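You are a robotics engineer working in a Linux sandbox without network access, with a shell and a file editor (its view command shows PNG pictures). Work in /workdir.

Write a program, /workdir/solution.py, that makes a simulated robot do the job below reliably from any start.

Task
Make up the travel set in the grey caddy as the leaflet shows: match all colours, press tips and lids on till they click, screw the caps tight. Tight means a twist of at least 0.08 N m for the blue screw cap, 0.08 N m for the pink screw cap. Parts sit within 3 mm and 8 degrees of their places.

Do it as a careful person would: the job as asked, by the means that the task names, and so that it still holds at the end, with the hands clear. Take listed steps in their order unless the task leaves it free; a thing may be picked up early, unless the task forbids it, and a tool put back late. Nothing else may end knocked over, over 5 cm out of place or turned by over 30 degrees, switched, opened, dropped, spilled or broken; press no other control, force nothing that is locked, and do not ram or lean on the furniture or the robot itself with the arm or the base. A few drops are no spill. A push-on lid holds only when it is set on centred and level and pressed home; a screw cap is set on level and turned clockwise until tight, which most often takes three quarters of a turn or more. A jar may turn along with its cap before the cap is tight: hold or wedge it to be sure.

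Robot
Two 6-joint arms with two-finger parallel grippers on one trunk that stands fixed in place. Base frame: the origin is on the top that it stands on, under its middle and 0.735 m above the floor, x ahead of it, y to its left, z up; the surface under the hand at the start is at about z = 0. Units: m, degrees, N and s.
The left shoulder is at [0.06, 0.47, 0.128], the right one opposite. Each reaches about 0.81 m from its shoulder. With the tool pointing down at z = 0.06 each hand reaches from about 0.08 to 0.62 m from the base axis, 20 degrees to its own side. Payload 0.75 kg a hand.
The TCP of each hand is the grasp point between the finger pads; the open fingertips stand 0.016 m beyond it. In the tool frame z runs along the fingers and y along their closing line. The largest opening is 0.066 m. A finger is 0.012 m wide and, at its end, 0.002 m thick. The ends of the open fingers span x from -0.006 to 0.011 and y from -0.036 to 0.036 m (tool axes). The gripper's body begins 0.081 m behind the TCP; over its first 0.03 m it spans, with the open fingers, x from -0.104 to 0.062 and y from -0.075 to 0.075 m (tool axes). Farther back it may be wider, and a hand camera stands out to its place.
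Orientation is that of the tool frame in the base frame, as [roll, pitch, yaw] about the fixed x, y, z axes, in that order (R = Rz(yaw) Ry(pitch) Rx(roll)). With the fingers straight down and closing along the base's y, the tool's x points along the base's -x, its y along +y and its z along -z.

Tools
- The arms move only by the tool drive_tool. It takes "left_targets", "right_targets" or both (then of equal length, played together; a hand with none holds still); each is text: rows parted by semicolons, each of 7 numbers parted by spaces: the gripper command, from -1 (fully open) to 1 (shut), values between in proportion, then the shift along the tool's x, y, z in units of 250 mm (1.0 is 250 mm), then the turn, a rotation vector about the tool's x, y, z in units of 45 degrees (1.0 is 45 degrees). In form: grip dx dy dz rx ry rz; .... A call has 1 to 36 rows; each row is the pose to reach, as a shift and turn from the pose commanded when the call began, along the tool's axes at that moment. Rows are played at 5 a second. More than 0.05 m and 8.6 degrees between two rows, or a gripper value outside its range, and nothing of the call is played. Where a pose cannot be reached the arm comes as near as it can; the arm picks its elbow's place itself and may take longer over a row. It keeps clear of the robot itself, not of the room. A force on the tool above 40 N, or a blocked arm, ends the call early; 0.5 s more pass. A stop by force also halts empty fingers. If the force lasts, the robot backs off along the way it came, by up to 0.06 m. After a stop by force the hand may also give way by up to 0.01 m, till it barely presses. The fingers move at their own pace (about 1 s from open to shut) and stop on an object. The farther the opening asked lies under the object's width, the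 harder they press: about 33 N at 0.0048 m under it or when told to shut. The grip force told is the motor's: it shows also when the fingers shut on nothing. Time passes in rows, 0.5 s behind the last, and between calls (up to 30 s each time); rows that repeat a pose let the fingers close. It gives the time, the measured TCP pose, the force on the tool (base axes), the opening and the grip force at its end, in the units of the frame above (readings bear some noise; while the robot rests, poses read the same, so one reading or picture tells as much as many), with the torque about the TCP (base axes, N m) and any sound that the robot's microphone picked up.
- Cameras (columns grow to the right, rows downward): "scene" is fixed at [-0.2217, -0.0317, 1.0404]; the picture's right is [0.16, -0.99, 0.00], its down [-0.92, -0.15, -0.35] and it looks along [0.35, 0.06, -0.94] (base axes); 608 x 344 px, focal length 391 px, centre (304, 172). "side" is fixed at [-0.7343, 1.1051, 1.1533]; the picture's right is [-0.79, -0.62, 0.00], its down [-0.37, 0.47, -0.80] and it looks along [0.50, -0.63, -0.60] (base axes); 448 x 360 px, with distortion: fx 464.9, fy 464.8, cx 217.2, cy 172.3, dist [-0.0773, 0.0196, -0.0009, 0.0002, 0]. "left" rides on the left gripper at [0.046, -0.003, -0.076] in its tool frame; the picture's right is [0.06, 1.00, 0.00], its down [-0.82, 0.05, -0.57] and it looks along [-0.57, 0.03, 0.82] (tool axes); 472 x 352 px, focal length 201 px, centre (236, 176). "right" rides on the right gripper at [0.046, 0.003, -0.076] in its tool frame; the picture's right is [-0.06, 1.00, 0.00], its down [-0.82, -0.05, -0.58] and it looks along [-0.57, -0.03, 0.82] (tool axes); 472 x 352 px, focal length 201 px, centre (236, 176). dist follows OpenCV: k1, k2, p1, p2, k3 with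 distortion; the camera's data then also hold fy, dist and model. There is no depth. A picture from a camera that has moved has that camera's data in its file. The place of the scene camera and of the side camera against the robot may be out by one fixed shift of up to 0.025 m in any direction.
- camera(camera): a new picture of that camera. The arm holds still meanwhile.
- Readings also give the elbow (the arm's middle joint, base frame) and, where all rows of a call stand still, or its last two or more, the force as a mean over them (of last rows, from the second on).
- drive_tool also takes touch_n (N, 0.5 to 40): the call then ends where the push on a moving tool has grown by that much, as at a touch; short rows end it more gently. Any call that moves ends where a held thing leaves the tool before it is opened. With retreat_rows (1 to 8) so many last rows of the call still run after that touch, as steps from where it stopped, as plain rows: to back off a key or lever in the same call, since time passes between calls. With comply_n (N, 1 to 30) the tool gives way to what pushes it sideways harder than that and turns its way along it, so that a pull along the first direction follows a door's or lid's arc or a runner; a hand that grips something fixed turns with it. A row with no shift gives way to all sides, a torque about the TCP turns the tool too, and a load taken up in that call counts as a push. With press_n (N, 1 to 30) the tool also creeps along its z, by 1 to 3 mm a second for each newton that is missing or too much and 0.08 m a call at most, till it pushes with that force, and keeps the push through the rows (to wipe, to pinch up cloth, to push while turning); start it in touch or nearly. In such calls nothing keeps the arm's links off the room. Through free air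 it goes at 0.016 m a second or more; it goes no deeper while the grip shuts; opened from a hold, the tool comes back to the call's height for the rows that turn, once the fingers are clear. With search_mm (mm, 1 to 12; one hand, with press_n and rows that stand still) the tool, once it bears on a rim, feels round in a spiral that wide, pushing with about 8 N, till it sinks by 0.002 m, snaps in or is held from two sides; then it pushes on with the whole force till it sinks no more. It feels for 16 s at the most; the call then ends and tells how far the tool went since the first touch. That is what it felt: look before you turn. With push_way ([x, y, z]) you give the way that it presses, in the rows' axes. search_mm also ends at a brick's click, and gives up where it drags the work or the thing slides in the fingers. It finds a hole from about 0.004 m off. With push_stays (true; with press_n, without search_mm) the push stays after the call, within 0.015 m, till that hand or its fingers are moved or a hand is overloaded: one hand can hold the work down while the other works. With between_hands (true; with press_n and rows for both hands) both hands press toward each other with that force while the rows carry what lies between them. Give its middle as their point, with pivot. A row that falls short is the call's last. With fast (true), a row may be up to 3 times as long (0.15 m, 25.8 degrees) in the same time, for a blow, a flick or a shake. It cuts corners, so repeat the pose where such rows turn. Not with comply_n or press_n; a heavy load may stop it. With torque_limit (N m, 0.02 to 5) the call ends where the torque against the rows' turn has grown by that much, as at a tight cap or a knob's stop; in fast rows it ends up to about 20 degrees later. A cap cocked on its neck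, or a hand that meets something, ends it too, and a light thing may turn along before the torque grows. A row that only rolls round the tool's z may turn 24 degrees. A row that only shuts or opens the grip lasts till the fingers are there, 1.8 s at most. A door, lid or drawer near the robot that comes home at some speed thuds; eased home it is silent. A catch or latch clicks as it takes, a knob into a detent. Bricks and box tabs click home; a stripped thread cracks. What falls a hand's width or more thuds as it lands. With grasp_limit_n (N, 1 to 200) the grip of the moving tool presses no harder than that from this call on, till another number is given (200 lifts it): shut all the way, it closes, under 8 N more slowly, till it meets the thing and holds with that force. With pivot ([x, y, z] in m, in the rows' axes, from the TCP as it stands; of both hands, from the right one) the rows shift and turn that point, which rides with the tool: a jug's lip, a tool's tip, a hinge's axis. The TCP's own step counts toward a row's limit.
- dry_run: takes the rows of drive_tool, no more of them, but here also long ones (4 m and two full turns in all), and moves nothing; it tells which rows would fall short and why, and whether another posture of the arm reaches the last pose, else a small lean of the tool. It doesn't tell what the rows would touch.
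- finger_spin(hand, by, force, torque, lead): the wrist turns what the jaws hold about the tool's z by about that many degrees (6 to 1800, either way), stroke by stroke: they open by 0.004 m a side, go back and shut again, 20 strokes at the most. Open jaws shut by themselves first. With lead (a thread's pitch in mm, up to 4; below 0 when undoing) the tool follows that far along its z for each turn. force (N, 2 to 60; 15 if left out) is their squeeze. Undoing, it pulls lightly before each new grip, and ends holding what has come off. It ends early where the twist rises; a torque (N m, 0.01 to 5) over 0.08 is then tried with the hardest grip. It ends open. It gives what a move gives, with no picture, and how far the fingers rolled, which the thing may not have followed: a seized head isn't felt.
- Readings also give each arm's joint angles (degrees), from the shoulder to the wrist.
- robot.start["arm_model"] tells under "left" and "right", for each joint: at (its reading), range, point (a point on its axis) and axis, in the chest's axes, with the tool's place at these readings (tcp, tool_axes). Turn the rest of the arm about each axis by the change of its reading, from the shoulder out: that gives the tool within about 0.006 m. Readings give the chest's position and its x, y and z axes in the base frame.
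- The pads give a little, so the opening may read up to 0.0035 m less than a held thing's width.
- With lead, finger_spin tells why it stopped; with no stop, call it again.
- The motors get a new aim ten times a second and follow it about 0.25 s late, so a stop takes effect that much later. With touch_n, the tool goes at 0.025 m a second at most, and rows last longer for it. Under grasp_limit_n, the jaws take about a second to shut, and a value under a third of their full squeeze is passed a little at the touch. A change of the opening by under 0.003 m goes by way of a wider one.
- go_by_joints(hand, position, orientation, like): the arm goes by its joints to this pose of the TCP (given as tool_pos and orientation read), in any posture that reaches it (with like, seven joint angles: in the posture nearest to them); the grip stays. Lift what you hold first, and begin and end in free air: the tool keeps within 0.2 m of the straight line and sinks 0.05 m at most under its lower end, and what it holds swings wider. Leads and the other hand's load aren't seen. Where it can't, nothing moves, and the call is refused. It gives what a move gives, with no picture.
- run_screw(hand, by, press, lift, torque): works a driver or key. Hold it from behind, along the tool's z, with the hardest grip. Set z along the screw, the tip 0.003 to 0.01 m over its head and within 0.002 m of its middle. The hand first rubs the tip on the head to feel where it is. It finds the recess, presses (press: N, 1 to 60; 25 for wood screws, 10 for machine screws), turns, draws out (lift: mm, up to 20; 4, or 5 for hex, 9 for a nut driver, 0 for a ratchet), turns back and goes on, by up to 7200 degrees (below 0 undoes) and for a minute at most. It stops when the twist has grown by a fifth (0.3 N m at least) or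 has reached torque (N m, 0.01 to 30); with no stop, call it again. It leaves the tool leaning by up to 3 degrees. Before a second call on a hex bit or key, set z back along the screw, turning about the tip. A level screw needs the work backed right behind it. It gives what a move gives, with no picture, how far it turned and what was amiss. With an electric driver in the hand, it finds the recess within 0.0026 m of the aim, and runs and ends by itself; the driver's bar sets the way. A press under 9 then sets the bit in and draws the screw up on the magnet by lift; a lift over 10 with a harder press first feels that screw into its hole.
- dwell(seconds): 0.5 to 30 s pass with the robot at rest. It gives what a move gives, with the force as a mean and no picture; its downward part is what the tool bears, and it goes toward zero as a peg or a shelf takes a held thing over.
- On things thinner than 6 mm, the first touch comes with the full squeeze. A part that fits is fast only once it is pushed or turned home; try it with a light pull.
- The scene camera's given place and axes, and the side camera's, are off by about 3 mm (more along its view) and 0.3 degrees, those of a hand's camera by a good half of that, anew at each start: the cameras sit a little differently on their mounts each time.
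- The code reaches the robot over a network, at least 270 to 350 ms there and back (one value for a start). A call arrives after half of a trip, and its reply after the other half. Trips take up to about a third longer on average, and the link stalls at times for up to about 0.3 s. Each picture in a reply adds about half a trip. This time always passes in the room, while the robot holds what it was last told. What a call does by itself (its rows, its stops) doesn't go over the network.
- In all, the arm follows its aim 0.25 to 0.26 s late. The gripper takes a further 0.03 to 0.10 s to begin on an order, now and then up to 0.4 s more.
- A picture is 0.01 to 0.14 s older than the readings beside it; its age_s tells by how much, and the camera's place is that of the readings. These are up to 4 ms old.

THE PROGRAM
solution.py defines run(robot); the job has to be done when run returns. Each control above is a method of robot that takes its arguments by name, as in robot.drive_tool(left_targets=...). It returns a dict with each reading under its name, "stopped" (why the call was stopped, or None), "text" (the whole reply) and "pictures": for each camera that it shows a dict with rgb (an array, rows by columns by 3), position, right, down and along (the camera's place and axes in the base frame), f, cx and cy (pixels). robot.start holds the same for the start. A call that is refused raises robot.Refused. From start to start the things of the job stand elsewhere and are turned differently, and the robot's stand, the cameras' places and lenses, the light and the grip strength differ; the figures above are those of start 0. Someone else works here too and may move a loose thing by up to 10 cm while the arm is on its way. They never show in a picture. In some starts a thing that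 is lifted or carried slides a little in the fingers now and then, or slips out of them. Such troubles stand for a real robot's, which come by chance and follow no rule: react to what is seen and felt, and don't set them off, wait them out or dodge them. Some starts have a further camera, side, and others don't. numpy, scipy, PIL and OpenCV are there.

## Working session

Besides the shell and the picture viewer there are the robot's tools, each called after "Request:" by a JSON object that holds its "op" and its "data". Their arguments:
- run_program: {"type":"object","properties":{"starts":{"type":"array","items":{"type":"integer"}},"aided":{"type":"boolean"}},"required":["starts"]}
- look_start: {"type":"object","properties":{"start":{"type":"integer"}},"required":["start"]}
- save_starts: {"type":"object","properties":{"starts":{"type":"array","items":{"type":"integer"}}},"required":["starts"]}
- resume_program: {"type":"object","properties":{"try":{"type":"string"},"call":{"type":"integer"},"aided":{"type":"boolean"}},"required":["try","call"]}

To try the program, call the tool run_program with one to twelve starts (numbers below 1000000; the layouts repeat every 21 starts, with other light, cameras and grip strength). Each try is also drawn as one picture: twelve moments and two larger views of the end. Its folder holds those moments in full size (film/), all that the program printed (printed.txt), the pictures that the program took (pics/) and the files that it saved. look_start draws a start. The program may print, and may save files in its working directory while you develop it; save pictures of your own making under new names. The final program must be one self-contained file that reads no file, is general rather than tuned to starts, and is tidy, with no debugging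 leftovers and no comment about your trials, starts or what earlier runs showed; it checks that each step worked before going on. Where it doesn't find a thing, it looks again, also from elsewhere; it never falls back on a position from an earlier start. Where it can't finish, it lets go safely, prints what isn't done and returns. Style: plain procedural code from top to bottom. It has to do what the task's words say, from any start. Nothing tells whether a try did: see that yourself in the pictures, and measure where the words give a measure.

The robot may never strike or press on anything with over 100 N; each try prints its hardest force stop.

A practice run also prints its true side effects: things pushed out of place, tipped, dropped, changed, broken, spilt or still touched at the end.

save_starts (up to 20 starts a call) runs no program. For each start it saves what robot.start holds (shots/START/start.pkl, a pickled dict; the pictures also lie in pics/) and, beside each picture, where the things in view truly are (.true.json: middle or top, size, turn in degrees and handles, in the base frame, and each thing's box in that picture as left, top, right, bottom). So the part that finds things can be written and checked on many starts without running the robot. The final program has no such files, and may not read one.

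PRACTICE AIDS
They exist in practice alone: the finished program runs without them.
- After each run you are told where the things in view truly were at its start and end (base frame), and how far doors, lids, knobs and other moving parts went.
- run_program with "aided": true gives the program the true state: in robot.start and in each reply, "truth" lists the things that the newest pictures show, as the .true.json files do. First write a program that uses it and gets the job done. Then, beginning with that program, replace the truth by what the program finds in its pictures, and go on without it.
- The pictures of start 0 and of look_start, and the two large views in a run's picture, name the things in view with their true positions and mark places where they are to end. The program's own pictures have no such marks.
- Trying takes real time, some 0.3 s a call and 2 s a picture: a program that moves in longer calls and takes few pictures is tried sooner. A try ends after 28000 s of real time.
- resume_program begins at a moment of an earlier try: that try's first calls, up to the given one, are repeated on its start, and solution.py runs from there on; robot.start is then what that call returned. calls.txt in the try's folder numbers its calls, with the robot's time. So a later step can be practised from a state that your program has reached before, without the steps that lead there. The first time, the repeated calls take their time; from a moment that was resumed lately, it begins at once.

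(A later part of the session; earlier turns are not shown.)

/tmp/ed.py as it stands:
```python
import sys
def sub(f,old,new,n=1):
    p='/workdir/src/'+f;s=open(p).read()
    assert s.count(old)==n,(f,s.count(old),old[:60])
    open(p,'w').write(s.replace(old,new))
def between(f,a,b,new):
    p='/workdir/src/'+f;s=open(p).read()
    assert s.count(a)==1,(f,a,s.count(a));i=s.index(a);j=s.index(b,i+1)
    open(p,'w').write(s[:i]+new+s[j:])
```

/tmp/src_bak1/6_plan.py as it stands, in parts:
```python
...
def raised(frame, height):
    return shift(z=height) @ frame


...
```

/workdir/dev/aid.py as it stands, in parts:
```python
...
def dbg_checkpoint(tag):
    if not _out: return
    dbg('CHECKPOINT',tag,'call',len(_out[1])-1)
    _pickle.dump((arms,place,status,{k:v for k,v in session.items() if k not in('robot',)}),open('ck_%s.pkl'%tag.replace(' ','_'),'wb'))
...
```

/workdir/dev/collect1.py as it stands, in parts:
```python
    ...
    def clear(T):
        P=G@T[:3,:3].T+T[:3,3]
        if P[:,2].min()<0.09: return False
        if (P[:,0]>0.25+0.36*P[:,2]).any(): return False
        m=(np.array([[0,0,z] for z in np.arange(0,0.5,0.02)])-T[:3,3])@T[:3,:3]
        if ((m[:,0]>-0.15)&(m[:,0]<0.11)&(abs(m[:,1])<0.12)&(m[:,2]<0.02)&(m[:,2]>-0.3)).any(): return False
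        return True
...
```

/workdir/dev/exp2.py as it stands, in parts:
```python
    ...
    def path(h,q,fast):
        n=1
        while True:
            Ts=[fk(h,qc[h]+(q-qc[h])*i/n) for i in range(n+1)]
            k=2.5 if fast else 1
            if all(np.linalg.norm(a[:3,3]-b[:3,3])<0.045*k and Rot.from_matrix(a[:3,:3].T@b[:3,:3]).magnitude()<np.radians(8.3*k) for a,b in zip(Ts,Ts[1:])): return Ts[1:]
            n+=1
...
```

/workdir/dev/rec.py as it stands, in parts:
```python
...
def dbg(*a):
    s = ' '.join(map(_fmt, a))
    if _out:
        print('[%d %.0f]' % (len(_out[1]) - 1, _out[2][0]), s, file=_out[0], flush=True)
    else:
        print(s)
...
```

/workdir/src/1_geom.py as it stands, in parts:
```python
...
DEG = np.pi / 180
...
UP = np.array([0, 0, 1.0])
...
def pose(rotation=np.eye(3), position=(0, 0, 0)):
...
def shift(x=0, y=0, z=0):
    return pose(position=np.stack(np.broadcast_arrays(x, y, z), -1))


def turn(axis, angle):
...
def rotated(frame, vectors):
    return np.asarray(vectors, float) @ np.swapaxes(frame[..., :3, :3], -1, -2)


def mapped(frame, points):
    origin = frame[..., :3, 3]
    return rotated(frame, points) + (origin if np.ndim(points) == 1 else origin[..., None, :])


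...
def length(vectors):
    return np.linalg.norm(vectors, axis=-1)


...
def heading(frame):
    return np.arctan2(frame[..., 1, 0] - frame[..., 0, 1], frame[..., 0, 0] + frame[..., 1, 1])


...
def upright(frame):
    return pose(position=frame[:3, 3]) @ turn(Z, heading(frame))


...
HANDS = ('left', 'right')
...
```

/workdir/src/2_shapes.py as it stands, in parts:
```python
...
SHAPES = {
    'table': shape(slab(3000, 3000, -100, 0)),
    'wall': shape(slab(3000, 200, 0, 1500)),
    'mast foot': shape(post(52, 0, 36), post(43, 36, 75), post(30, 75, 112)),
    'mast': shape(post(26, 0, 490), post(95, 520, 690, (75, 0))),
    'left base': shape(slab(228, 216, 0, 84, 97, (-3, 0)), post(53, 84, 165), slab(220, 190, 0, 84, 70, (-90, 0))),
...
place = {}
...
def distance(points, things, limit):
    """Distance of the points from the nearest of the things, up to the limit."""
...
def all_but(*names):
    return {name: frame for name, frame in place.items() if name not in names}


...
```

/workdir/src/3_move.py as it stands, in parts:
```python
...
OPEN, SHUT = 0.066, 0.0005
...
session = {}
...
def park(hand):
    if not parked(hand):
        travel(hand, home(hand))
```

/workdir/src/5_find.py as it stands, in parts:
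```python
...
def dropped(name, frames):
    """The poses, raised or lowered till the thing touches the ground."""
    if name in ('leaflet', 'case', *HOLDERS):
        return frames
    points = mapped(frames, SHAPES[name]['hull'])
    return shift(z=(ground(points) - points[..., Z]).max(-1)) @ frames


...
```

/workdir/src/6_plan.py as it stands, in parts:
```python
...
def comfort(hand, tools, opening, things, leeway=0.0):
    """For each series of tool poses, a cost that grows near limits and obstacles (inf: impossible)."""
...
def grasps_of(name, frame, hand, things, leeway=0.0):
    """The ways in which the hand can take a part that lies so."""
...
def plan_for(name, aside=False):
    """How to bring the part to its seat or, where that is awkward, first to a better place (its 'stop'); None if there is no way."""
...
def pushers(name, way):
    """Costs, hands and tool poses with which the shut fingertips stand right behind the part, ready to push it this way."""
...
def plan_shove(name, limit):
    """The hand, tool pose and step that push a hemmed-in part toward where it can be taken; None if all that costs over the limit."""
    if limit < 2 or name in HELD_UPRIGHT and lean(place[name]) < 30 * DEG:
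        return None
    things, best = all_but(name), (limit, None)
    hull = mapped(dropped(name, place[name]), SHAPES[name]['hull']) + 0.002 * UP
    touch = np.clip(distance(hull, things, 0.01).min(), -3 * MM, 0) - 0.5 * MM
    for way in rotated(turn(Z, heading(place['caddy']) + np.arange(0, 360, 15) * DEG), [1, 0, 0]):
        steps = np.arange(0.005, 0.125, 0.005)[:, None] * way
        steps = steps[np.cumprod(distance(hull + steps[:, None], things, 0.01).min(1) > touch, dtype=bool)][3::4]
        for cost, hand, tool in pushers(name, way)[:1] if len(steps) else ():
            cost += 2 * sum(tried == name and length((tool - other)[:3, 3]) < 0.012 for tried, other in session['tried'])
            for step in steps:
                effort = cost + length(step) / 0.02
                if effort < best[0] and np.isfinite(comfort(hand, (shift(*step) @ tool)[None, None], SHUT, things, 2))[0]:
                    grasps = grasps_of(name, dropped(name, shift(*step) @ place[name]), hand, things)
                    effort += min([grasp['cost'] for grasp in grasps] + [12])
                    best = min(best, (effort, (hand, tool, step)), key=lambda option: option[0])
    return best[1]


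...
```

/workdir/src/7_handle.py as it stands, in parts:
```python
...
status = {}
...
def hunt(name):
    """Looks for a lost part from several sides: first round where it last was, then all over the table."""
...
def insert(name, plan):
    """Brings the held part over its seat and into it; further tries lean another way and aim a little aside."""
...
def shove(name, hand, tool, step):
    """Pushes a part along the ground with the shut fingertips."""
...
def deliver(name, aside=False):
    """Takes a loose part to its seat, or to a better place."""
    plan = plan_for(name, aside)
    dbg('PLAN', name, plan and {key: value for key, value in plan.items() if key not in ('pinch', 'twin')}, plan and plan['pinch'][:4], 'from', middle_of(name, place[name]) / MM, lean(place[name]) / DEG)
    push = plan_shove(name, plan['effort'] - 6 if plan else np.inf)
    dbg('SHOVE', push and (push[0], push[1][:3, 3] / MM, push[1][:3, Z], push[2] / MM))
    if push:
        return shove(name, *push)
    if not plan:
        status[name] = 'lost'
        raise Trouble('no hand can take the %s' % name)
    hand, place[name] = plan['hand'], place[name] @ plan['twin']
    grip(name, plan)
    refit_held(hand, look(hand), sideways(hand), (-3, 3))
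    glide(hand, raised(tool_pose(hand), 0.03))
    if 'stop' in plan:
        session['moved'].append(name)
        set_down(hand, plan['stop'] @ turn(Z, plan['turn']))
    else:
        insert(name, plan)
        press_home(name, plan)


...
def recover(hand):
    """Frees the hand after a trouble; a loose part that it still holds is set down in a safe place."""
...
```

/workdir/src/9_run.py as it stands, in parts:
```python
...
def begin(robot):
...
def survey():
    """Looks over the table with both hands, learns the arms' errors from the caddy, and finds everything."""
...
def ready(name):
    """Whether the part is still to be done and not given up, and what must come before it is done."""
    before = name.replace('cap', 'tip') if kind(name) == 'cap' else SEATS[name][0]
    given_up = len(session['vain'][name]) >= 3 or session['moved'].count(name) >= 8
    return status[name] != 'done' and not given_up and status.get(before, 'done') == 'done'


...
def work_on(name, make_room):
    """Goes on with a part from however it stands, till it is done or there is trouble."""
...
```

```bash
cd /workdir; export OMP_NUM_THREADS=1 OPENBLAS_NUM_THREADS=1; cat > /tmp/e1.py <<'E'
import sys;sys.path.insert(0,'/tmp')
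from ed import *
between('6_plan.py','''        for cost, hand, tool in pushers(name, way)[:1] if len(steps) else ():''','''    return best[1]''','''        for cost, hand, tool in pushers(name, way)[:1] if len(steps) else ():
            cost += 2 * sum(tried == name and length((tool - other)[:3, 3]) < 0.012 for tried, other in session['tried'])
            reached = np.isfinite(comfort(hand, (pose(position=steps) @ tool)[:, None], SHUT, things, 2))
            for step in steps[np.cumprod(reached, dtype=bool)]:
                effort = cost + length(step) / 0.02
                grasps = grasps_of(name, dropped(name, shift(*step) @ place[name]), hand, things) if effort < best[0] else []
                effort = min([effort + grasp['cost'] for grasp in grasps] + [cost + 20 - length(step) / 0.01])
                best = min(best, (effort, (hand, tool, step)), key=lambda option: option[0])
''')
sub('7_handle.py',"push = plan_shove(name, plan['effort'] - 6 if plan else np.inf)","push = plan_shove(name, plan['effort'] - 6 - 2 * session['moved'].count(name) if plan else np.inf)")
sub('6_plan.py',"[cost + 20 - length(step) / 0.01]","[cost + 22 - length(step) / 0.015]")
E
python /tmp/e1.py; ./build.sh dev/rec.py dev/aid.py; (python t100.py 1 12 "blue tip" "pink cap" > /tmp/o1 2>&1 & python t100.py 3 9 applicator "green lid" "mirror"  > /tmp/o2 2>&1; wait); cat /tmp/o1 /tmp/o2 | grep ">.*>\|- [0-9]*s$"
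cat > dev/x_wall.py <<'E'


def lay_at_wall(name, tilt, rng):
    "practice only: lays the part down by the caddy and pushes it against the wall"
    global resting_poses, free_spots
    keep = resting_poses, free_spots
    C = upright(raised(place['caddy'], -place['caddy'][Z, 3]))
    options = []
    for _ in range(400):
        side = rng.integers(4); n = rotated(C @ turn(Z, side * np.pi / 2), [1, 0, 0]); t = np.cross(UP, n); h = (0.085, 0.052)
        f = shift(*C[:3, 3] + n * (h[side % 2] + 0.05) + t * rng.uniform(-0.8, 0.8) * h[1 - side % 2]) @ turn(Z, heading(C) + side * np.pi / 2 + rng.choice([0, np.pi])) @ turn(X, tilt * DEG) @ shift(*-SHAPES[name]['centre'])
        H = mapped(f, SHAPES[name]['hull']); f = shift(*-n * (((H - C[:3, 3]) @ n).min() - h[side % 2] - 0.02) - UP * H[:, Z].min()) @ f
        if distance(mapped(f, SHAPES[name]['hull']) + 0.001 * UP, all_but(name, 'table'), 0.02).min() > 0.009:
            options.append((f, n))
    session['work'] = name
    try:
        if status[name] == 'lost': hunt(name)
        for f, n in options[:14]:
            resting_poses, free_spots = (lambda name, spot: [f]), (lambda *a, **k: [0])
            plan = plan_for(name, True)
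            if plan and plan['cost'] < 13:
                deliver(name, aside=True)
                resting_poses, free_spots = keep
                status[name] = 'lost'; hunt(name)
                gap = distance(mapped(place[name], SHAPES[name]['hull']), {'caddy': place['caddy']}, 0.06).min()
                for cost, hand, tool in pushers(name, -n)[:1]:
                    shove(name, hand, tool, -n * gap)
                break
    except Trouble as t:
        dbg('LAY TROUBLE', name, t)
        resting_poses, free_spots = keep
        for hand in HANDS: recover(hand)
    resting_poses, free_spots = keep
    session['moved'].clear(); session['tried'].clear(); dbg('LAID', name, tilt); dbg_checkpoint('laid ' + name)


def experiment(robot):
    begin(robot); survey(); dbg_checkpoint('survey')
    rng = np.random.default_rng(int(place['caddy'][0, 3] * 1e6))
    for name, tilt in (('blue bottle', 90), ('blue tip', 104), ('blue cap', 90), ('applicator', 90), ('mirror', 90)):
        lay_at_wall(name, tilt, rng)
        for attempt in range(7):
            if ready(name): work_on(name, attempt in (2, 4))
    for hand in HANDS: park(hand)
    print(status)
E
./build.sh dev/rec.py dev/aid.py dev/x_wall.py
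```

```text
2477 solution.py
blue tip t20 side 3 [ 73. -47.   6.] 104 - >r 20 - >r 20 - 2s
blue tip 103 side 0 [ 144. -147.    6.] 104 24.3/26.1 >r 100 9.2/17.4 >r 20 2.8/5.8 15s
blue tip 109 side 3 [74. 33.  6.] 104 - >l 20 - 1s
pink cap 108 side 3 [249. -75.  11.] 90 - >r 120 - >l 20 1.1/3.3 2s
applicator 102 side 3 [66. 23.  6.] 90 - >l 20 - 1s
green lid 105 side 3 [66.  7.  6.] 180 - 1s
green lid 109 side 3 [ 61. -26.   6.] 0 - 1s
2522 solution.py
```

Request:
{"op": "run_program", "data": {"starts": [43,45,48,51]}}

```text
start 43: the program ran to its end; ended at 944 s after 611 calls; force stops 0; side effects: none; picture: runs/029_start43/film.png
truly, at the start (base frame, m): travel caddy middle [0.14, -0.04, 0.014], turned -90.0 degrees; blue dropper bottle middle [0.23, 0.122, 0.041], turned 161.0 degrees; pink dropper bottle middle [-0.036, 0.183, 0.033], turned -28.0 degrees; flat lens case middle [0.023, -0.208, 0.012], turned -138.0 degrees; pocket mirror middle [0.214, -0.271, 0.037], turned -79.0 degrees; lens applicator middle [0.205, 0.175, 0.038], turned -90.0 degrees; blue dropper tip middle [0.168, 0.222, 0.02], turned -150.0 degrees; blue screw cap middle [0.173, 0.102, 0.024], turned 53.0 degrees; pink dropper tip middle [0.05, 0.331, 0.012], turned 135.0 degrees; pink screw cap middle [0.211, 0.254, 0.024], turned -35.0 degrees; white press lid middle [-0.004, -0.35, 0.006], turned 178.0 degrees; green press lid middle [0.237, 0.002, 0.006], turned 152.0 degrees; travel set leaflet middle [0.382, -0.03, 0.133], turned -91.0 degrees; first travel set parts board middle [0.14, 0.175, 0.01], turned -90.0 degrees; second travel set parts board middle [0.149, -0.284, 0.011], turned -79.0 degrees
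truly, at the end (base frame, m): travel caddy middle [0.14, -0.039, 0.014], turned -90.0 degrees; blue dropper bottle middle [0.164, 0.017, 0.041], turned -92.0 degrees; pink dropper bottle middle [-0.036, 0.183, 0.033], turned -28.0 degrees; flat lens case middle [0.023, -0.208, 0.012], turned -138.0 degrees; pocket mirror middle [0.166, -0.091, 0.039], turned -90.0 degrees; lens applicator middle [0.116, -0.092, 0.038], turned -16.0 degrees; blue dropper tip middle [0.164, 0.017, 0.079], turned -5.0 degrees; blue screw cap middle [0.164, 0.017, 0.079], turned -59.0 degrees; pink dropper tip middle [0.05, 0.331, 0.012], turned 135.0 degrees; pink screw cap middle [0.212, 0.252, 0.024], turned -35.0 degrees; white press lid middle [-0.004, -0.35, 0.006], turned 178.0 degrees; green press lid middle [0.237, 0.002, 0.006], turned 152.0 degrees; second travel set parts board middle [0.148, -0.284, 0.011], turned -79.0 degrees; first travel set parts board middle [0.14, 0.174, 0.01], turned -90.0 degrees; travel set leaflet middle [0.382, -0.03, 0.133], turned -91.0 degrees
blue tip: the fingers have missed the blue tip
blue cap: the seat of the blue cap does not show
{'blue bottle': 'done', 'pink bottle': 'loose', 'blue tip': 'done', 'pink tip': 'loose', 'blue cap': 'done', 'pink cap': 'loose', 'case': 'loose', 'green lid': 'loose', 'white lid': 'loose', 'mirror': 'done', 'applicator': 'done'}

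start 45: the program ran to its end; ended at 825 s after 493 calls; force stops 0; side effects: none; picture: runs/029_start45/film.png
truly, at the start (base frame, m): travel caddy middle [0.188, -0.048, 0.014], turned 102.0 degrees; blue dropper bottle middle [0.309, 0.238, 0.033], turned -150.0 degrees; pink dropper bottle middle [0.205, 0.135, 0.041], turned -153.0 degrees; flat lens case middle [0.015, -0.224, 0.013], turned 31.0 degrees; pocket mirror middle [0.206, -0.245, 0.037], turned -90.0 degrees; lens applicator middle [0.205, 0.175, 0.038], turned -90.0 degrees; blue dropper tip middle [0.168, 0.286, 0.012], turned 87.0 degrees; blue screw cap middle [0.086, 0.336, 0.016], turned 75.0 degrees; pink dropper tip middle [0.218, 0.296, 0.012], turned -39.0 degrees; pink screw cap middle [0.061, 0.242, 0.024], turned 101.0 degrees; white press lid middle [0.378, -0.32, 0.006], turned 58.0 degrees; green press lid middle [0.112, -0.189, 0.014], turned 116.0 degrees; travel set leaflet middle [0.37, -0.04, 0.133], turned -90.0 degrees; first travel set parts board middle [0.14, 0.175, 0.01], turned -90.0 degrees; second travel set parts board middle [0.14, -0.245, 0.011], turned -90.0 degrees
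truly, at the end (base frame, m): travel caddy middle [0.189, -0.042, 0.014], turned 101.0 degrees; blue dropper bottle middle [0.176, -0.101, 0.041], turned 8.0 degrees; pink dropper bottle middle [0.205, 0.136, 0.041], turned -153.0 degrees; flat lens case middle [0.015, -0.224, 0.013], turned 31.0 degrees; pocket mirror middle [0.153, 0.004, 0.039], turned 101.0 degrees; lens applicator middle [0.202, 0.014, 0.038], turned 163.0 degrees; blue dropper tip middle [0.176, -0.101, 0.079], turned 178.0 degrees; blue screw cap middle [0.176, -0.101, 0.079], turned 128.0 degrees; pink dropper tip middle [0.218, 0.296, 0.012], turned -39.0 degrees; pink screw cap middle [0.061, 0.243, 0.024], turned 101.0 degrees; white press lid middle [0.378, -0.32, 0.006], turned 58.0 degrees; green press lid middle [0.112, -0.189, 0.014], turned 116.0 degrees; second travel set parts board middle [0.14, -0.245, 0.011], turned -90.0 degrees; first travel set parts board middle [0.14, 0.176, 0.01], turned -90.0 degrees; travel set leaflet middle [0.37, -0.04, 0.133], turned -90.0 degrees
blue cap: the right arm was stopped: stopped in row 4 (right hand): the held thing left the tool; the commanded pose is now the measured one
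{'blue bottle': 'done', 'pink bottle': 'loose', 'blue tip': 'done', 'pink tip': 'loose', 'blue cap': 'done', 'pink cap': 'loose', 'case': 'loose', 'green lid': 'loose', 'white lid': 'loose', 'mirror': 'done', 'applicator': 'done'}

start 48: the program ran to its end; ended at 779 s after 500 calls; force stops 0; side effects: none; picture: runs/029_start48/film.png
truly, at the start (base frame, m): travel caddy middle [0.14, 0.06, 0.014], turned -90.0 degrees; blue dropper bottle middle [0.048, 0.239, 0.021], turned 0.0 degrees; pink dropper bottle middle [-0.028, 0.335, 0.013], turned 180.0 degrees; flat lens case middle [0.128, -0.303, 0.013], turned 43.0 degrees; pocket mirror middle [0.206, -0.197, 0.037], turned -97.0 degrees; lens applicator middle [0.187, 0.287, 0.038], turned -99.0 degrees; blue dropper tip middle [0.17, 0.169, 0.012], turned -5.0 degrees; blue screw cap middle [0.221, 0.36, 0.024], turned 179.0 degrees; pink dropper tip middle [0.287, 0.303, 0.012], turned -147.0 degrees; pink screw cap middle [0.1, 0.339, 0.024], turned -133.0 degrees; white press lid middle [0.141, -0.105, 0.014], turned 31.0 degrees; green press lid middle [0.147, -0.162, 0.014], turned 144.0 degrees; travel set leaflet middle [0.377, 0.057, 0.133], turned -91.0 degrees; first travel set parts board middle [0.123, 0.298, 0.01], turned -99.0 degrees; second travel set parts board middle [0.14, -0.189, 0.011], turned -97.0 degrees
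truly, at the end (base frame, m): travel caddy middle [0.14, 0.062, 0.014], turned -89.0 degrees; blue dropper bottle middle [0.163, 0.118, 0.041], turned 88.0 degrees; pink dropper bottle middle [-0.028, 0.335, 0.013], turned 180.0 degrees; flat lens case middle [0.127, -0.303, 0.013], turned 43.0 degrees; pocket mirror middle [0.166, 0.01, 0.039], turned -89.0 degrees; lens applicator middle [0.116, 0.01, 0.038], turned -109.0 degrees; blue dropper tip middle [0.163, 0.118, 0.079], turned 115.0 degrees; blue screw cap middle [0.163, 0.118, 0.079], turned 172.0 degrees; pink dropper tip middle [0.287, 0.303, 0.012], turned -147.0 degrees; pink screw cap middle [0.099, 0.339, 0.024], turned -133.0 degrees; white press lid middle [0.141, -0.105, 0.014], turned 31.0 degrees; green press lid middle [0.146, -0.162, 0.014], turned 144.0 degrees; first travel set parts board middle [0.122, 0.298, 0.01], turned -99.0 degrees; second travel set parts board middle [0.14, -0.189, 0.011], turned -97.0 degrees; travel set leaflet middle [0.377, 0.057, 0.133], turned -91.0 degrees
{'blue bottle': 'done', 'pink bottle': 'loose', 'blue tip': 'done', 'pink tip': 'loose', 'blue cap': 'done', 'pink cap': 'loose', 'case': 'loose', 'green lid': 'loose', 'white lid': 'loose', 'mirror': 'done', 'applicator': 'done'}

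start 51: the program ran to its end; ended at 1405 s after 814 calls; force stops 0; side effects: none; picture: runs/029_start51/film.png
truly, at the start (base frame, m): travel caddy middle [0.148, 0.012, 0.014], turned -108.0 degrees; blue dropper bottle middle [-0.036, -0.107, 0.033], turned -125.0 degrees; pink dropper bottle middle [0.045, 0.296, 0.041], turned 64.0 degrees; flat lens case middle [0.022, -0.211, 0.014], turned 133.0 degrees; pocket mirror middle [0.206, -0.195, 0.037], turned -90.0 degrees; lens applicator middle [0.205, 0.225, 0.038], turned -90.0 degrees; blue dropper tip middle [0.015, 0.211, 0.006], turned -104.0 degrees; blue screw cap middle [0.105, 0.359, 0.016], turned 102.0 degrees; pink dropper tip middle [-0.022, 0.241, 0.012], turned 33.0 degrees; pink screw cap middle [0.159, 0.371, 0.016], turned -24.0 degrees; white press lid middle [0.095, -0.124, 0.014], turned 36.0 degrees; green press lid middle [0.186, -0.27, 0.014], turned -118.0 degrees; first travel set parts board middle [0.14, 0.225, 0.01], turned -90.0 degrees; second travel set parts board middle [0.14, -0.195, 0.011], turned -90.0 degrees
truly, at the end (base frame, m): travel caddy middle [0.148, 0.014, 0.014], turned -107.0 degrees; blue dropper bottle middle [0.188, 0.06, 0.041], turned 160.0 degrees; pink dropper bottle middle [0.045, 0.296, 0.041], turned 64.0 degrees; flat lens case middle [0.02, -0.212, 0.014], turned 131.0 degrees; pocket mirror middle [0.205, -0.2, 0.037], turned -91.0 degrees; lens applicator middle [0.11, -0.028, 0.038], turned 78.0 degrees; blue dropper tip middle [0.188, 0.06, 0.079], turned -94.0 degrees; blue screw cap middle [0.188, 0.06, 0.079], turned -1.0 degrees; pink dropper tip middle [-0.022, 0.241, 0.012], turned 33.0 degrees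; pink screw cap middle [0.159, 0.371, 0.016], turned -24.0 degrees; white press lid middle [0.096, -0.127, 0.014], turned 35.0 degrees; green press lid middle [0.184, -0.274, 0.014], turned -119.0 degrees; first travel set parts board middle [0.14, 0.225, 0.01], turned -90.0 degrees; second travel set parts board middle [0.139, -0.199, 0.011], turned -91.0 degrees; travel set leaflet middle [0.389, 0.007, 0.133], turned -83.0 degrees
blue bottle: the right arm was stopped: stopped in row 11 (right hand): the held thing left the tool; the commanded pose is now the measured one
blue tip: the left arm was stopped: out of reach
mirror: the mirror is not to be seen
mirror: the mirror is not to be seen
{'blue bottle': 'done', 'pink bottle': 'loose', 'blue tip': 'done', 'pink tip': 'loose', 'blue cap': 'done', 'pink cap': 'loose', 'case': 'loose', 'green lid': 'loose', 'white lid': 'loose', 'mirror': 'lost', 'applicator': 'done'}
```

```bash
cd /workdir; for k in 43 45 48 51; do echo "--- $k"; grep "LAID\|SHOVE (\|TROUBLE\|PLAN\|SLID" runs/029_start$k/dbg.txt | sed 's/ slant=.*turn=[-0-9.]*//' | cut -c1-150; done
```

```text
--- 43
[48 65] PLAN blue bottle cost=8.38 effort=3.04 hand=left stop=[225.6 -106.7 13.0 90.0] (0 34 4 26) from [231.7 121.8 41.0] 0.29
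[87 142] LAID blue bottle 90
[93 149] PLAN blue bottle None None from [209.0 -72.4 13.1] 90.01
[93 149] SHOVE (right [207.8 -117.0 16.5] [-0.1 0.4 -0.9] [20.0 34.6 0.0])
[111 178] PLAN blue bottle cost=25.26 effort=20.21 hand=right stop=[428.6 -436.5 13.0 90.0] (0 34 4 26) from [211.4 -41.5 13.4] 89.95
[111 178] SHOVE (left [209.6 -2.9 26.6] [-0.4 -0.1 -0.9] [15.6 -57.9 0.0])
[129 211] PLAN blue bottle cost=13.06 effort=0.70 hand=right stop=[340.0 -327.0 13.0 90.0] (0 38 7 26) from [226.0 -99.5 14.0] 90.02
[154 260] PLAN blue bottle cost=2.33 effort=1.11 hand=right (0 38 7 26) from [339.3 -360.4 12.1] 90.22
[185 305] PLAN blue tip cost=8.51 effort=3.68 hand=right stop=[125.0 -155.3 9.4 104.0] (0 17 2 11) from [169.8 223.2 20.4] 0.04
[224 366] LAID blue tip 104
[230 373] PLAN blue tip cost=7.18 effort=5.06 hand=right (0 17 2 11) from [106.6 -137.4 7.6] 104.01
[240 387] TROUBLE blue tip the fingers have missed the blue tip
[251 402] PLAN blue tip None None from [107.7 -134.9 7.8] 104.00
[251 402] SHOVE (right [127.3 -139.6 19.5] [-0.3 0.3 -0.9] [-40.0 0.2 0.0])
[267 427] PLAN blue tip cost=4.24 effort=1.83 hand=right (0 17 2 11) from [70.3 -145.2 7.2] 104.02
[294 463] PLAN blue cap cost=9.89 effort=2.57 hand=left stop=[223.1 -67.0 11.4 90.0] (0 19 4 23) from [174.4 103.1 21.9] 0.28
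[334 543] LAID blue cap 90
[340 550] PLAN blue cap cost=18.92 effort=21.14 hand=right (0 19 4 23) from [207.3 -51.2 11.4] 90.03
[340 550] SHOVE (right [203.6 -77.0 21.6] [-0.4 0.4 -0.8] [14.2 14.1 0.0])
[357 579] PLAN blue cap cost=5.78 effort=2.17 hand=right (0 19 4 23) from [219.9 -37.1 11.9] 90.12
[378 605] TROUBLE blue cap the seat of the blue cap does not show
[391 625] PLAN blue cap cost=2.07 effort=1.11 hand=right (0 21 8 23) from [339.1 -360.6 11.1] 89.89
[483 761] PLAN applicator cost=6.03 effort=1.73 hand=right stop=[111.3 -154.0 6.0 90.0] (0 36 2 12) from [210.1 175.6 36.8] 0.21
[522 816] LAID applicator 90
[528 822] PLAN applicator None None from [142.4 -133.4 6.2] 89.92
[528 822] SHOVE (right [101.7 -139.8 16.5] [0.3 0.3 -0.9] [60.0 -1.4 0.0])
[544 844] PLAN applicator cost=4.00 effort=1.98 hand=right (0 36 2 12) from [199.8 -132.1 7.2] 89.95
[575 886] LAID mirror 90
[575 886] PLAN mirror cost=0.02 effort=0.01 hand=right (0 33 7 4) from [214.3 -272.4 36.1] 1.00
--- 45
[48 67] PLAN blue bottle cost=5.94 effort=2.70 hand=left stop=[111.8 -143.2 13.0 90.0] (0 38 7 26) from [300.7 239.6 34.5] 0.24
[63 109]   SLID 0.75 87.62 [-0.0 -0.8 -2.9 0.7 0.1 -0.0]
[89 147] LAID blue bottle 90
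[95 154] PLAN blue bottle cost=6.69 effort=4.67 hand=right (0 34 4 26) from [114.0 -105.1 14.1] 90.03
[127 200] LAID blue tip 104
[127 200] PLAN blue tip cost=0.39 effort=0.09 hand=left (0 15.50 3 11) from [159.5 288.1 13.6] 0.05
[154 270] PLAN blue cap cost=11.61 effort=6.37 hand=left stop=[107.4 -120.3 11.4 90.0] (0 21 8 23) from [76.9 338.9 17.4] 0.12
[194 344] LAID blue cap 90
[200 350] PLAN blue cap cost=19.45 effort=19.67 hand=left stop=[306.7 312.3 11.4 90.0] (0 19 4 23) from [118.7 -98.9 11.8] 90.04
[200 350] SHOVE (right [119.7 -75.5 29.4] [0.4 -0.1 -0.9] [-12.6 -38.0 0.0])
[216 383] PLAN blue cap cost=2.69 effort=0.66 hand=left (0 21 8 23) from [99.8 -135.6 11.3] 90.03
[320 546] TROUBLE blue cap the right arm was stopped: stopped in row 4 (right hand): the held thing left the tool; the commanded pose is now the measu
[343 574] PLAN applicator cost=6.29 effort=2.53 hand=left stop=[102.5 54.5 6.0 90.0] (0 36 2 12) from [197.2 177.7 40.7] 0.34
[382 655] LAID applicator 90
[388 661] PLAN applicator None None from [134.6 41.5 6.1] 89.99
[388 661] SHOVE (left [99.4 36.5 23.1] [0.4 -0.4 -0.8] [29.9 26.5 0.0])
[404 685] PLAN applicator cost=15.42 effort=6.64 hand=left stop=[294.0 305.0 6.0 90.0] (0 36 2 12) from [151.6 71.1 7.2] 90.03
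[427 721] PLAN applicator cost=2.60 effort=1.05 hand=left (0 36 2 12) from [321.2 315.8 6.9] 90.04
[455 759] LAID mirror 90
[455 759] PLAN mirror cost=0.01 effort=0.00 hand=right (0 33 7 4) from [197.2 -245.6 36.0] 0.22
--- 48
[48 64] PLAN blue bottle cost=2.04 effort=0.02 hand=left stop=[221.3 84.3 13.0 90.0] (0 38 7 26) from [43.1 237.8 21.9] 89.71
[88 131] LAID blue bottle 90
[94 138] PLAN blue bottle None None from [203.9 52.4 12.9] 90.09
[94 138] SHOVE (right [201.6 8.1 17.8] [-0.3 0.5 -0.8] [20.4 77.4 0.0])
[111 166] PLAN blue bottle cost=3.91 effort=2.36 hand=left (0 38 7 26) from [215.3 132.0 14.1] 89.91
[145 213] PLAN blue tip cost=12.04 effort=3.16 hand=left stop=[95.5 171.8 9.4 104.0] (0 17 2 11) from [165.7 169.0 12.9] 0.21
[154 227] LAY TROUBLE blue tip the fingers do not get round the blue tip
[155 229] LAID blue tip 104
[155 229] PLAN blue tip cost=0.03 effort=0.00 hand=left (0 15.50 3 11) from [165.7 169.4 12.0] 0.12
[183 270] PLAN blue cap cost=5.74 effort=2.67 hand=left stop=[91.3 -58.6 11.4 90.0] (0 19 4 23) from [215.8 360.1 24.0] 0.01
[223 334] LAID blue cap 90
[229 340] PLAN blue cap cost=33.20 effort=33.05 hand=right stop=[354.7 -434.4 11.4 90.0] (0 19 4 23) from [103.9 -41.4 10.8] 89.98
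[229 340] SHOVE (right [131.6 -42.5 21.6] [-0.6 0.1 -0.8] [-34.5 -20.3 0.0])
[246 374] PLAN blue cap cost=3.39 effort=1.10 hand=right (0 19 4 23) from [67.2 -58.4 12.7] 90.03
[341 517] PLAN applicator cost=6.00 effort=2.52 hand=left stop=[99.4 -52.9 6.0 90.0] (0 36 2 12) from [180.7 284.2 38.3] 0.84
[380 581] LAID applicator 90
[386 587] PLAN applicator None None from [129.6 -29.8 5.9] 89.96
[386 587] SHOVE (right [95.6 -39.9 21.8] [-0.0 0.4 -0.9] [80.0 1.4 0.0])
[403 615] PLAN applicator cost=8.93 effort=0.32 hand=left stop=[330.5 425.2 6.0 90.0] (0 36 2 12) from [210.8 -29.1 7.1] 90.01
[430 663] PLAN applicator cost=2.63 effort=1.08 hand=left (0 36 2 12) from [360.0 420.9 4.7] 90.21
[463 715] LAID mirror 90
[463 715] PLAN mirror cost=0.07 effort=0.06 hand=right (0 33 7 4) from [202.3 -198.0 35.8] 2.68
--- 51
[48 64] PLAN blue bottle cost=8.44 effort=5.38 hand=left stop=[219.0 -54.4 13.0 90.0] (0 34 4 26) from [-32.1 -106.9 33.9] 0.15
[90 163] LAID blue bottle 90
[96 170] PLAN blue bottle cost=27.17 effort=26.49 hand=right stop=[320.0 -287.0 13.0 90.0] (0 34 4 26) from [216.9 -15.3 13.4] 89.89
[96 170] SHOVE (right [230.1 21.3 26.6] [-0.4 0.0 -0.9] [-3.2 -59.9 0.0])
[114 202] PLAN blue bottle cost=8.58 effort=0.32 hand=right stop=[320.0 -287.0 13.0 90.0] (0 34 4 26) from [214.8 -77.7 13.6] 90.02
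[127 232]   SLID 0.84 92.87 [0.3 -0.4 -3.2 -0.0 0.0 0.0]
[137 246] PLAN blue bottle cost=2.23 effort=1.10 hand=right (0 38 7 26) from [319.1 -321.5 12.1] 89.96
[149 264] TROUBLE blue bottle the right arm was stopped: stopped in row 11 (right hand): the held thing left the tool; the commanded pose is now the m
[157 272] PLAN blue bottle cost=2.24 effort=1.11 hand=right (0 38 7 26) from [283.6 -422.5 13.6] 90.08
[171 292]   SLID 0.90 89.49 [-1.0 0.5 -2.1 0.2 0.2 -0.0]
[188 316] PLAN blue tip cost=5.03 effort=0.38 hand=left stop=[95.6 -87.0 9.4 104.0] (0 17 2 11) from [17.2 212.5 7.1] 104.06
[207 340]   SLID 0.62 43.41 [2.6 -0.3 0.1 -0.0 0.1 -0.0]
[236 388] LAID blue tip 104
[242 394] PLAN blue tip None None from [111.6 -70.7 7.4] 104.01
[242 394] SHOVE (right [121.6 -77.7 22.8] [0.0 0.4 -0.9] [-59.9 3.0 0.0])
[258 421] PLAN blue tip cost=14.43 effort=4.28 hand=left stop=[349.9 414.2 9.4 104.0] (0 8 4 14.50) from [68.3 -56.1 7.9] 104.00
[266 441] TROUBLE blue tip the left arm was stopped: out of reach
[267 442] PLAN blue tip cost=14.60 effort=4.46 hand=left stop=[348.5 422.0 9.4 104.0] (0 8 4 14.50) from [67.8 -55.4 6.1] 104.00
[291 484] PLAN blue tip cost=4.13 effort=0.82 hand=left (0 17 2 11) from [361.1 419.0 6.8] 104.14
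[319 521] PLAN blue cap cost=8.62 effort=3.31 hand=left stop=[72.3 37.9 11.4 90.0] (0 19 4 23) from [106.8 361.3 16.9] 0.01
[357 583] LAID blue cap 90
[363 590] PLAN blue cap cost=21.91 effort=23.25 hand=left (0 19 4 23) from [90.2 44.6 11.4] 90.10
[363 590] SHOVE (left [91.7 23.9 35.0] [0.0 -0.0 -1.0] [-9.0 17.8 0.0])
[380 622] PLAN blue cap cost=20.30 effort=14.20 hand=right stop=[354.7 -434.4 11.4 90.0] (0 19 4 23) from [91.6 58.4 11.2] 90.10
[380 622] SHOVE (left [93.1 37.9 29.9] [0.0 0.0 -1.0] [-8.2 39.2 0.0])
[397 655] PLAN blue cap cost=2.51 effort=0.23 hand=left (0 21 8 23) from [75.6 80.0 11.5] 90.10
[486 787] PLAN applicator cost=7.11 effort=2.52 hand=left stop=[72.8 22.1 6.0 90.0] (0 36 2 12) from [208.2 227.6 38.3] 0.57
[501 823] LAY TROUBLE applicator the left arm was stopped: stopped in row 13 (left hand): the held thing left the tool; the commanded pose is now the 
[502 824] LAID applicator 90
[509 833] PLAN applicator None None from [135.2 115.3 8.6] 90.05
[509 833] SHOVE (left [94.1 121.5 17.3] [0.4 -0.0 -0.9] [20.0 -0.7 0.0])
[526 858] PLAN applicator cost=20.28 effort=13.29 hand=left stop=[334.0 405.0 6.0 90.0] (0 36 2 12) from [158.3 115.9 7.8] 89.93
[550 895] PLAN applicator cost=3.02 effort=2.06 hand=left (0 36 2 12) from [361.4 419.3 5.0] 90.09
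[659 1091] LAY TROUBLE mirror the mirror is not to be seen
[659 1091] LAID mirror 90
[738 1258] TROUBLE mirror the mirror is not to be seen
[813 1400] TROUBLE mirror the mirror is not to be seen
```

```bash
cd /workdir; grep "mirror\|found" runs/029_start51/dbg.txt | cut -c1-170 | head -50; sed -n 365,390p src/5_find.py; sed -n 196,268p src/5_find.py
```

```text
[48 64] found blue bottle loose ([-32.1 -106.9 33.9] 0.15 0.96 0.87)
[48 64] found pink bottle loose ([47.4 297.6 42.2] 0.29 0.93 0.96)
[48 64] found blue cap loose ([106.8 361.3 16.9] 0.01 0.94 0.77)
[48 64] found pink cap loose ([161.0 373.3 16.2] 0.05 0.98 0.94)
[48 64] found blue tip loose ([17.2 212.5 7.1] 104.06 0.72 0.75)
[48 64] found pink tip loose ([-19.6 242.1 13.1] 0.02 0.91 0.92)
[48 64] found green lid loose ([191.4 -269.1 13.8] 0.02 0.86 0.86)
[48 64] found case loose ([26.1 -210.1 14.7] 8.37 0.83 0.97)
[48 64] found white lid loose ([99.6 -122.9 13.7] 0.23 0.93 0.99)
[111 198]   review mirror 0.55 44.06 [-16.0 -10.1 1.8]
[114 202]   review mirror 0.18 10.03 [-1.1 -0.0 -0.0]
[586 952]   hunt mirror [195.4 -203.6 37.1] None
[589 956]   hunt mirror [195.4 -203.6 37.1] None
[594 965]   hunt mirror [195.4 -203.6 37.1] ([202.9 -48.3 37.3] 0.35 0.51 19.33 1)
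[597 968]   hunt mirror [180.0 -255.0 0.0] ([204.1 -38.6 26.7] 0.17 0.33 14.47 2)
[600 973]   hunt mirror [180.0 -85.0 0.0] ([203.5 -46.8 49.8] 0.16 0.43 36.06 3)
[603 977]   hunt mirror [360.0 -255.0 0.0] ([203.1 -32.9 29.9] 0.20 0.51 45.37 4)
[606 984]   hunt mirror [0.0 -255.0 0.0] ([203.1 -32.9 29.9] 0.20 0.51 45.37 4)
[610 995]   hunt mirror [360.0 -85.0 0.0] ([203.1 -32.9 29.9] 0.20 0.51 45.37 4)
[614 1002]   hunt mirror [180.0 -425.0 0.0] ([203.1 -32.9 29.9] 0.20 0.51 45.37 5)
[617 1009]   hunt mirror [0.0 -85.0 0.0] ([203.1 -32.9 29.9] 0.20 0.51 45.37 5)
[620 1016]   hunt mirror [360.0 -425.0 0.0] ([203.1 -32.9 29.9] 0.20 0.51 45.37 6)
[624 1022]   hunt mirror [180.0 85.0 0.0] ([174.6 85.8 30.1] 0.38 0.73 46.93 7)
[627 1027]   hunt mirror [174.6 85.8 30.1] ([161.3 76.6 37.5] 0.29 0.61 64.97 8)
[630 1031]   hunt mirror [174.6 85.8 30.1] ([136.7 51.8 41.1] 0.17 0.49 60.76 9)
[634 1039]   hunt mirror [0.0 -425.0 0.0] ([136.7 51.8 41.1] 0.17 0.49 60.76 9)
[638 1049]   hunt mirror [360.0 85.0 0.0] ([132.5 53.3 35.0] 0.16 0.38 65.55 10)
[641 1056]   hunt mirror [0.0 85.0 0.0] ([175.7 20.4 29.5] 0.18 0.46 81.17 12)
[644 1061]   hunt mirror [180.0 255.0 0.0] ([133.7 50.3 45.2] 0.18 0.51 72.98 12)
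[647 1067]   hunt mirror [360.0 255.0 0.0] ([205.2 -31.9 32.4] 0.18 0.49 81.92 13)
[650 1074]   hunt mirror [0.0 255.0 0.0] ([205.6 -30.6 32.1] 0.19 0.52 86.65 14)
[653 1079]   hunt mirror [180.0 425.0 0.0] ([138.1 43.0 39.9] 0.16 0.53 80.57 15)
[656 1084]   hunt mirror [360.0 425.0 0.0] ([138.1 43.0 39.9] 0.16 0.53 80.57 16)
[659 1091]   hunt mirror [0.0 425.0 0.0] ([201.6 -26.8 29.0] 0.21 0.53 98.31 17)
[659 1091] LAY TROUBLE mirror the mirror is not to be seen
[659 1091] LAID mirror 90
[659 1091] CHECKPOINT laid mirror call 659
[659 1091] ==  mirror lost
[662 1099]   hunt mirror [195.4 -203.6 37.1] ([161.5 -84.5 30.4] 0.66 0.23 23.31 1)
[665 1103]   hunt mirror [161.5 -84.5 30.4] ([178.8 4.8 59.8] 0.24 0.27 41.84 2)
[669 1110]   hunt mirror [161.5 -84.5 30.4] ([165.0 -83.1 41.0] 0.17 0.63 34.68 3)
[672 1114]   hunt mirror [195.4 -203.6 37.1] ([169.7 -78.3 36.4] 0.24 0.59 68.74 4)
[675 1118]   hunt mirror [195.4 -203.6 37.1] ([27.4 118.3 28.8] 0.29 0.84 24.67 4)
[678 1124]   hunt mirror [180.0 -255.0 0.0] ([27.4 118.3 28.8] 0.29 0.84 24.67 4)
[681 1128]   hunt mirror [180.0 -85.0 0.0] ([175.1 -6.2 31.5] 0.20 0.22 81.38 7)
[684 1134]   hunt mirror [360.0 -255.0 0.0] ([173.0 -86.6 34.5] 0.18 0.37 91.39 8)
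[687 1140]   hunt mirror [0.0 -255.0 0.0] ([162.0 -79.6 28.3] 0.22 0.40 103.77 9)
[690 1146]   hunt mirror [360.0 -85.0 0.0] ([186.3 -5.1 26.2] 0.36 0.21 150.52 10)
[693 1151]   hunt mirror [186.3 -5.1 26.2] ([157.6 -78.7 28.7] 0.23 0.42 130.89 11)
[697 1160]   hunt mirror [186.3 -5.1 26.2] ([206.0 -7.8 28.0] 0.22 0.34 130.97 12)
def locate_fixtures(views):
    """Finds the leaflet, the boards and what these hold."""
    frames = [frame for frame, _, _ in candidates('leaflet', views, 3)] + [place['leaflet']]
    for _ in range(2):
        trials = [fit('leaflet', frame, views, (8, 8, 1, 0.3, 0.3, 3), reaches=(8, 6, 4, 3, 2)) for frame in frames]
        place['leaflet'] = max(trials, key=lambda trial: trial['count'])['pose']
        picture = pose(position=mapped(place['leaflet'], SHAPES['leaflet']['skin'][:, :3].mean(0)))
        frames = picture @ turn(Z, np.arange(-6, 7, 3) * DEG) @ inverse(picture) @ place['leaflet']
    for view in views:
        view.pop('plain', None)
    for board, (name, spot) in HOLDERS.items():
        trials = [fit(board, frame @ turn(Z, quarter * DEG), own, (15, 15, 1, 0.2, 0.2, 8), reaches=(14, 10, 6, 4, 2))
                  for frame, own, _ in candidates(board, views, 2) for quarter in (0, 90)]
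        if trials:
            best = max(trials, key=lambda trial: trial['count'])
            frames = [upright(best['pose']) @ turn(Z, half * DEG) @ shift(z=-best['pose'][Z, 3]) for half in (0, 180)]
            held = [fit(name, frame @ shift(*np.array(spot) * MM), views, (2, 2, 1, 1, 1, 2), reaches=(4, 3, 2, 1.5)) for frame in frames]
            k = int(held[1]['count'] > held[0]['count'])
            place[board] = frames[k]
            place[name], status[name] = held[k]['pose'], 'loose'
def rest_poses(name):
    """The ways in which a thing may lie, with the middle of what shows in its colour at the origin."""
    if name == 'leaflet':
        return turn(Z, np.arange(-120, -59, 10) * DEG) @ turn(X, 62 * DEG) @ shift(*-SHAPES[name]['skin'][:, :3].mean(0))
    about = SHAPES[name]['skin'][:, :3].mean(0)
    frames = []
    for tilt in sum(RESTS[kind(name)], ()):
        span = 360 if tilt % 180 else {'board': 180, 'mirror': 180, 'bottle': 90}.get(kind(name), 1)
        frames.append(turn(Z, np.arange(0, span, 22.5) * DEG) @ turn(X, tilt * DEG) @ shift(*-about))
    frames = np.concatenate(frames)
    return shift(z=-mapped(frames, SHAPES[name]['hull'])[..., Z].max(-1)) @ frames if name == 'white lid' else frames


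def patches(image, level):
    """Middle (pixels) and area of each patch over this level, save the faint ones."""
    _, labels, stats, middles = cv2.connectedComponentsWithStats((image > level).astype(np.uint8))
    return [(middles[k], stats[k, cv2.CC_STAT_AREA]) for k in np.unique(labels[image > max(level, 0.45)])]


def seeds_of(name, views, maps):
    """Rest poses laid on each patch of the thing's colour."""
    rests = rest_poses(name)
    usual = length(SHAPES[name]['skin'][:, 3:]).sum() / 4
    heights = -mapped(rests, SHAPES[name]['hull'])[..., Z].min(-1)
    if name in ('leaflet', 'case'):
        heights = -rests[:, Z, 3] + 4 * MM * (name == 'case')
    for view, image in zip(views, maps):
        for at, area in patches(image[..., 0], 0.15) + patches(image[..., 0], 0.7) * (name == 'white lid'):
            points = on_level(view, at[None], heights[:, None])[:, 0]
            share = area / usual * (length(points[0] - view['camera'][:3, 3]) / view['focal']) ** 2
            if area >= 5 and 0.08 < share < 6 and on_table(points[0]) and SIDE.get(name.split()[0], 0) * points[0, Y] >= 0:
                frames = shift(*points.T) @ rests
                lifts = (dropped(name, frames) - frames)[:, Z, 3]
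                yield points[0] + lifts[0] * UP, dropped(name, shift(*on_level(view, at[None], (heights + lifts)[:, None])[:, 0].T) @ rests)


def improved(name, frame, views, maps):
    """Searches round a pose for one that covers its colour better."""
    rng = np.random.default_rng(0)
    size = SHAPES[name]['half'][:2].min() * 1.4
    tipping = 0 if name in ('leaflet', *HOLDERS) else 8 * DEG
    spread = np.r_[[min(0.3 * size, 0.02) + 0.002] * 2, 0.003 * (name == 'case'), tipping, tipping, 12 * DEG]
    for scale in (1, 1, 0.7, 0.5, 0.35, 0.25):
        about = pose(position=mapped(frame, SHAPES[name]['skin'][:, :3].mean(0)))
        steps = rng.normal(0, 1, (48, 6)) * spread * scale * rng.integers(0, 2, (48, 2))[:, [0, 0, 0, 1, 1, 0]]
        frames = dropped(name, nudged(about, steps) @ inverse(about) @ frame)
        frame = frames[coverage(name, frames, views, maps, 2)[0].argmax()]
    return frame


def candidates(name, views, count=5):
    """The likeliest poses of a thing, each with the views that show it."""
    maps = [evidence(view, name) for view in views]
    blocking = {other: place[other] for other in ('mast', 'mast foot', 'caddy', 'left base', 'right base')}
    solid = {other: frame for other, frame in all_but(name, 'table', 'caddy', *HOLDERS).items()}
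    found = []
    for point, frames in seeds_of(name, views, maps):
        some = views_on(point, views, blocking if name == 'leaflet' else {**blocking, 'leaflet': place['leaflet']})
        gains = coverage(name, frames, [views[k] for k in some], [maps[k] for k in some], 4)[0]
        for k in np.argsort(-gains)[:3]:
            if gains[k] > 0:
                found.append((gains[k], frames[k], some))
    chosen = []
    for _, frame, some in sorted(found, key=lambda entry: -entry[0]):
        if name != 'leaflet' and distance(mapped(frame, SHAPES[name]['hull']), solid, 0.0).min() < -0.008:
            continue
        if all(length(middle_of(name, frame) - middle_of(name, other)) > 0.012 or frame[:3, Z] @ other[:3, Z] < 0.8 for other, _ in chosen):
            chosen.append((frame, some))
        if len(chosen) == count:
            break
    for frame, some in chosen:
        own, own_maps = [views[k] for k in some], [maps[k] for k in some]
        yield improved(name, frame, own, own_maps), own, own_maps
```

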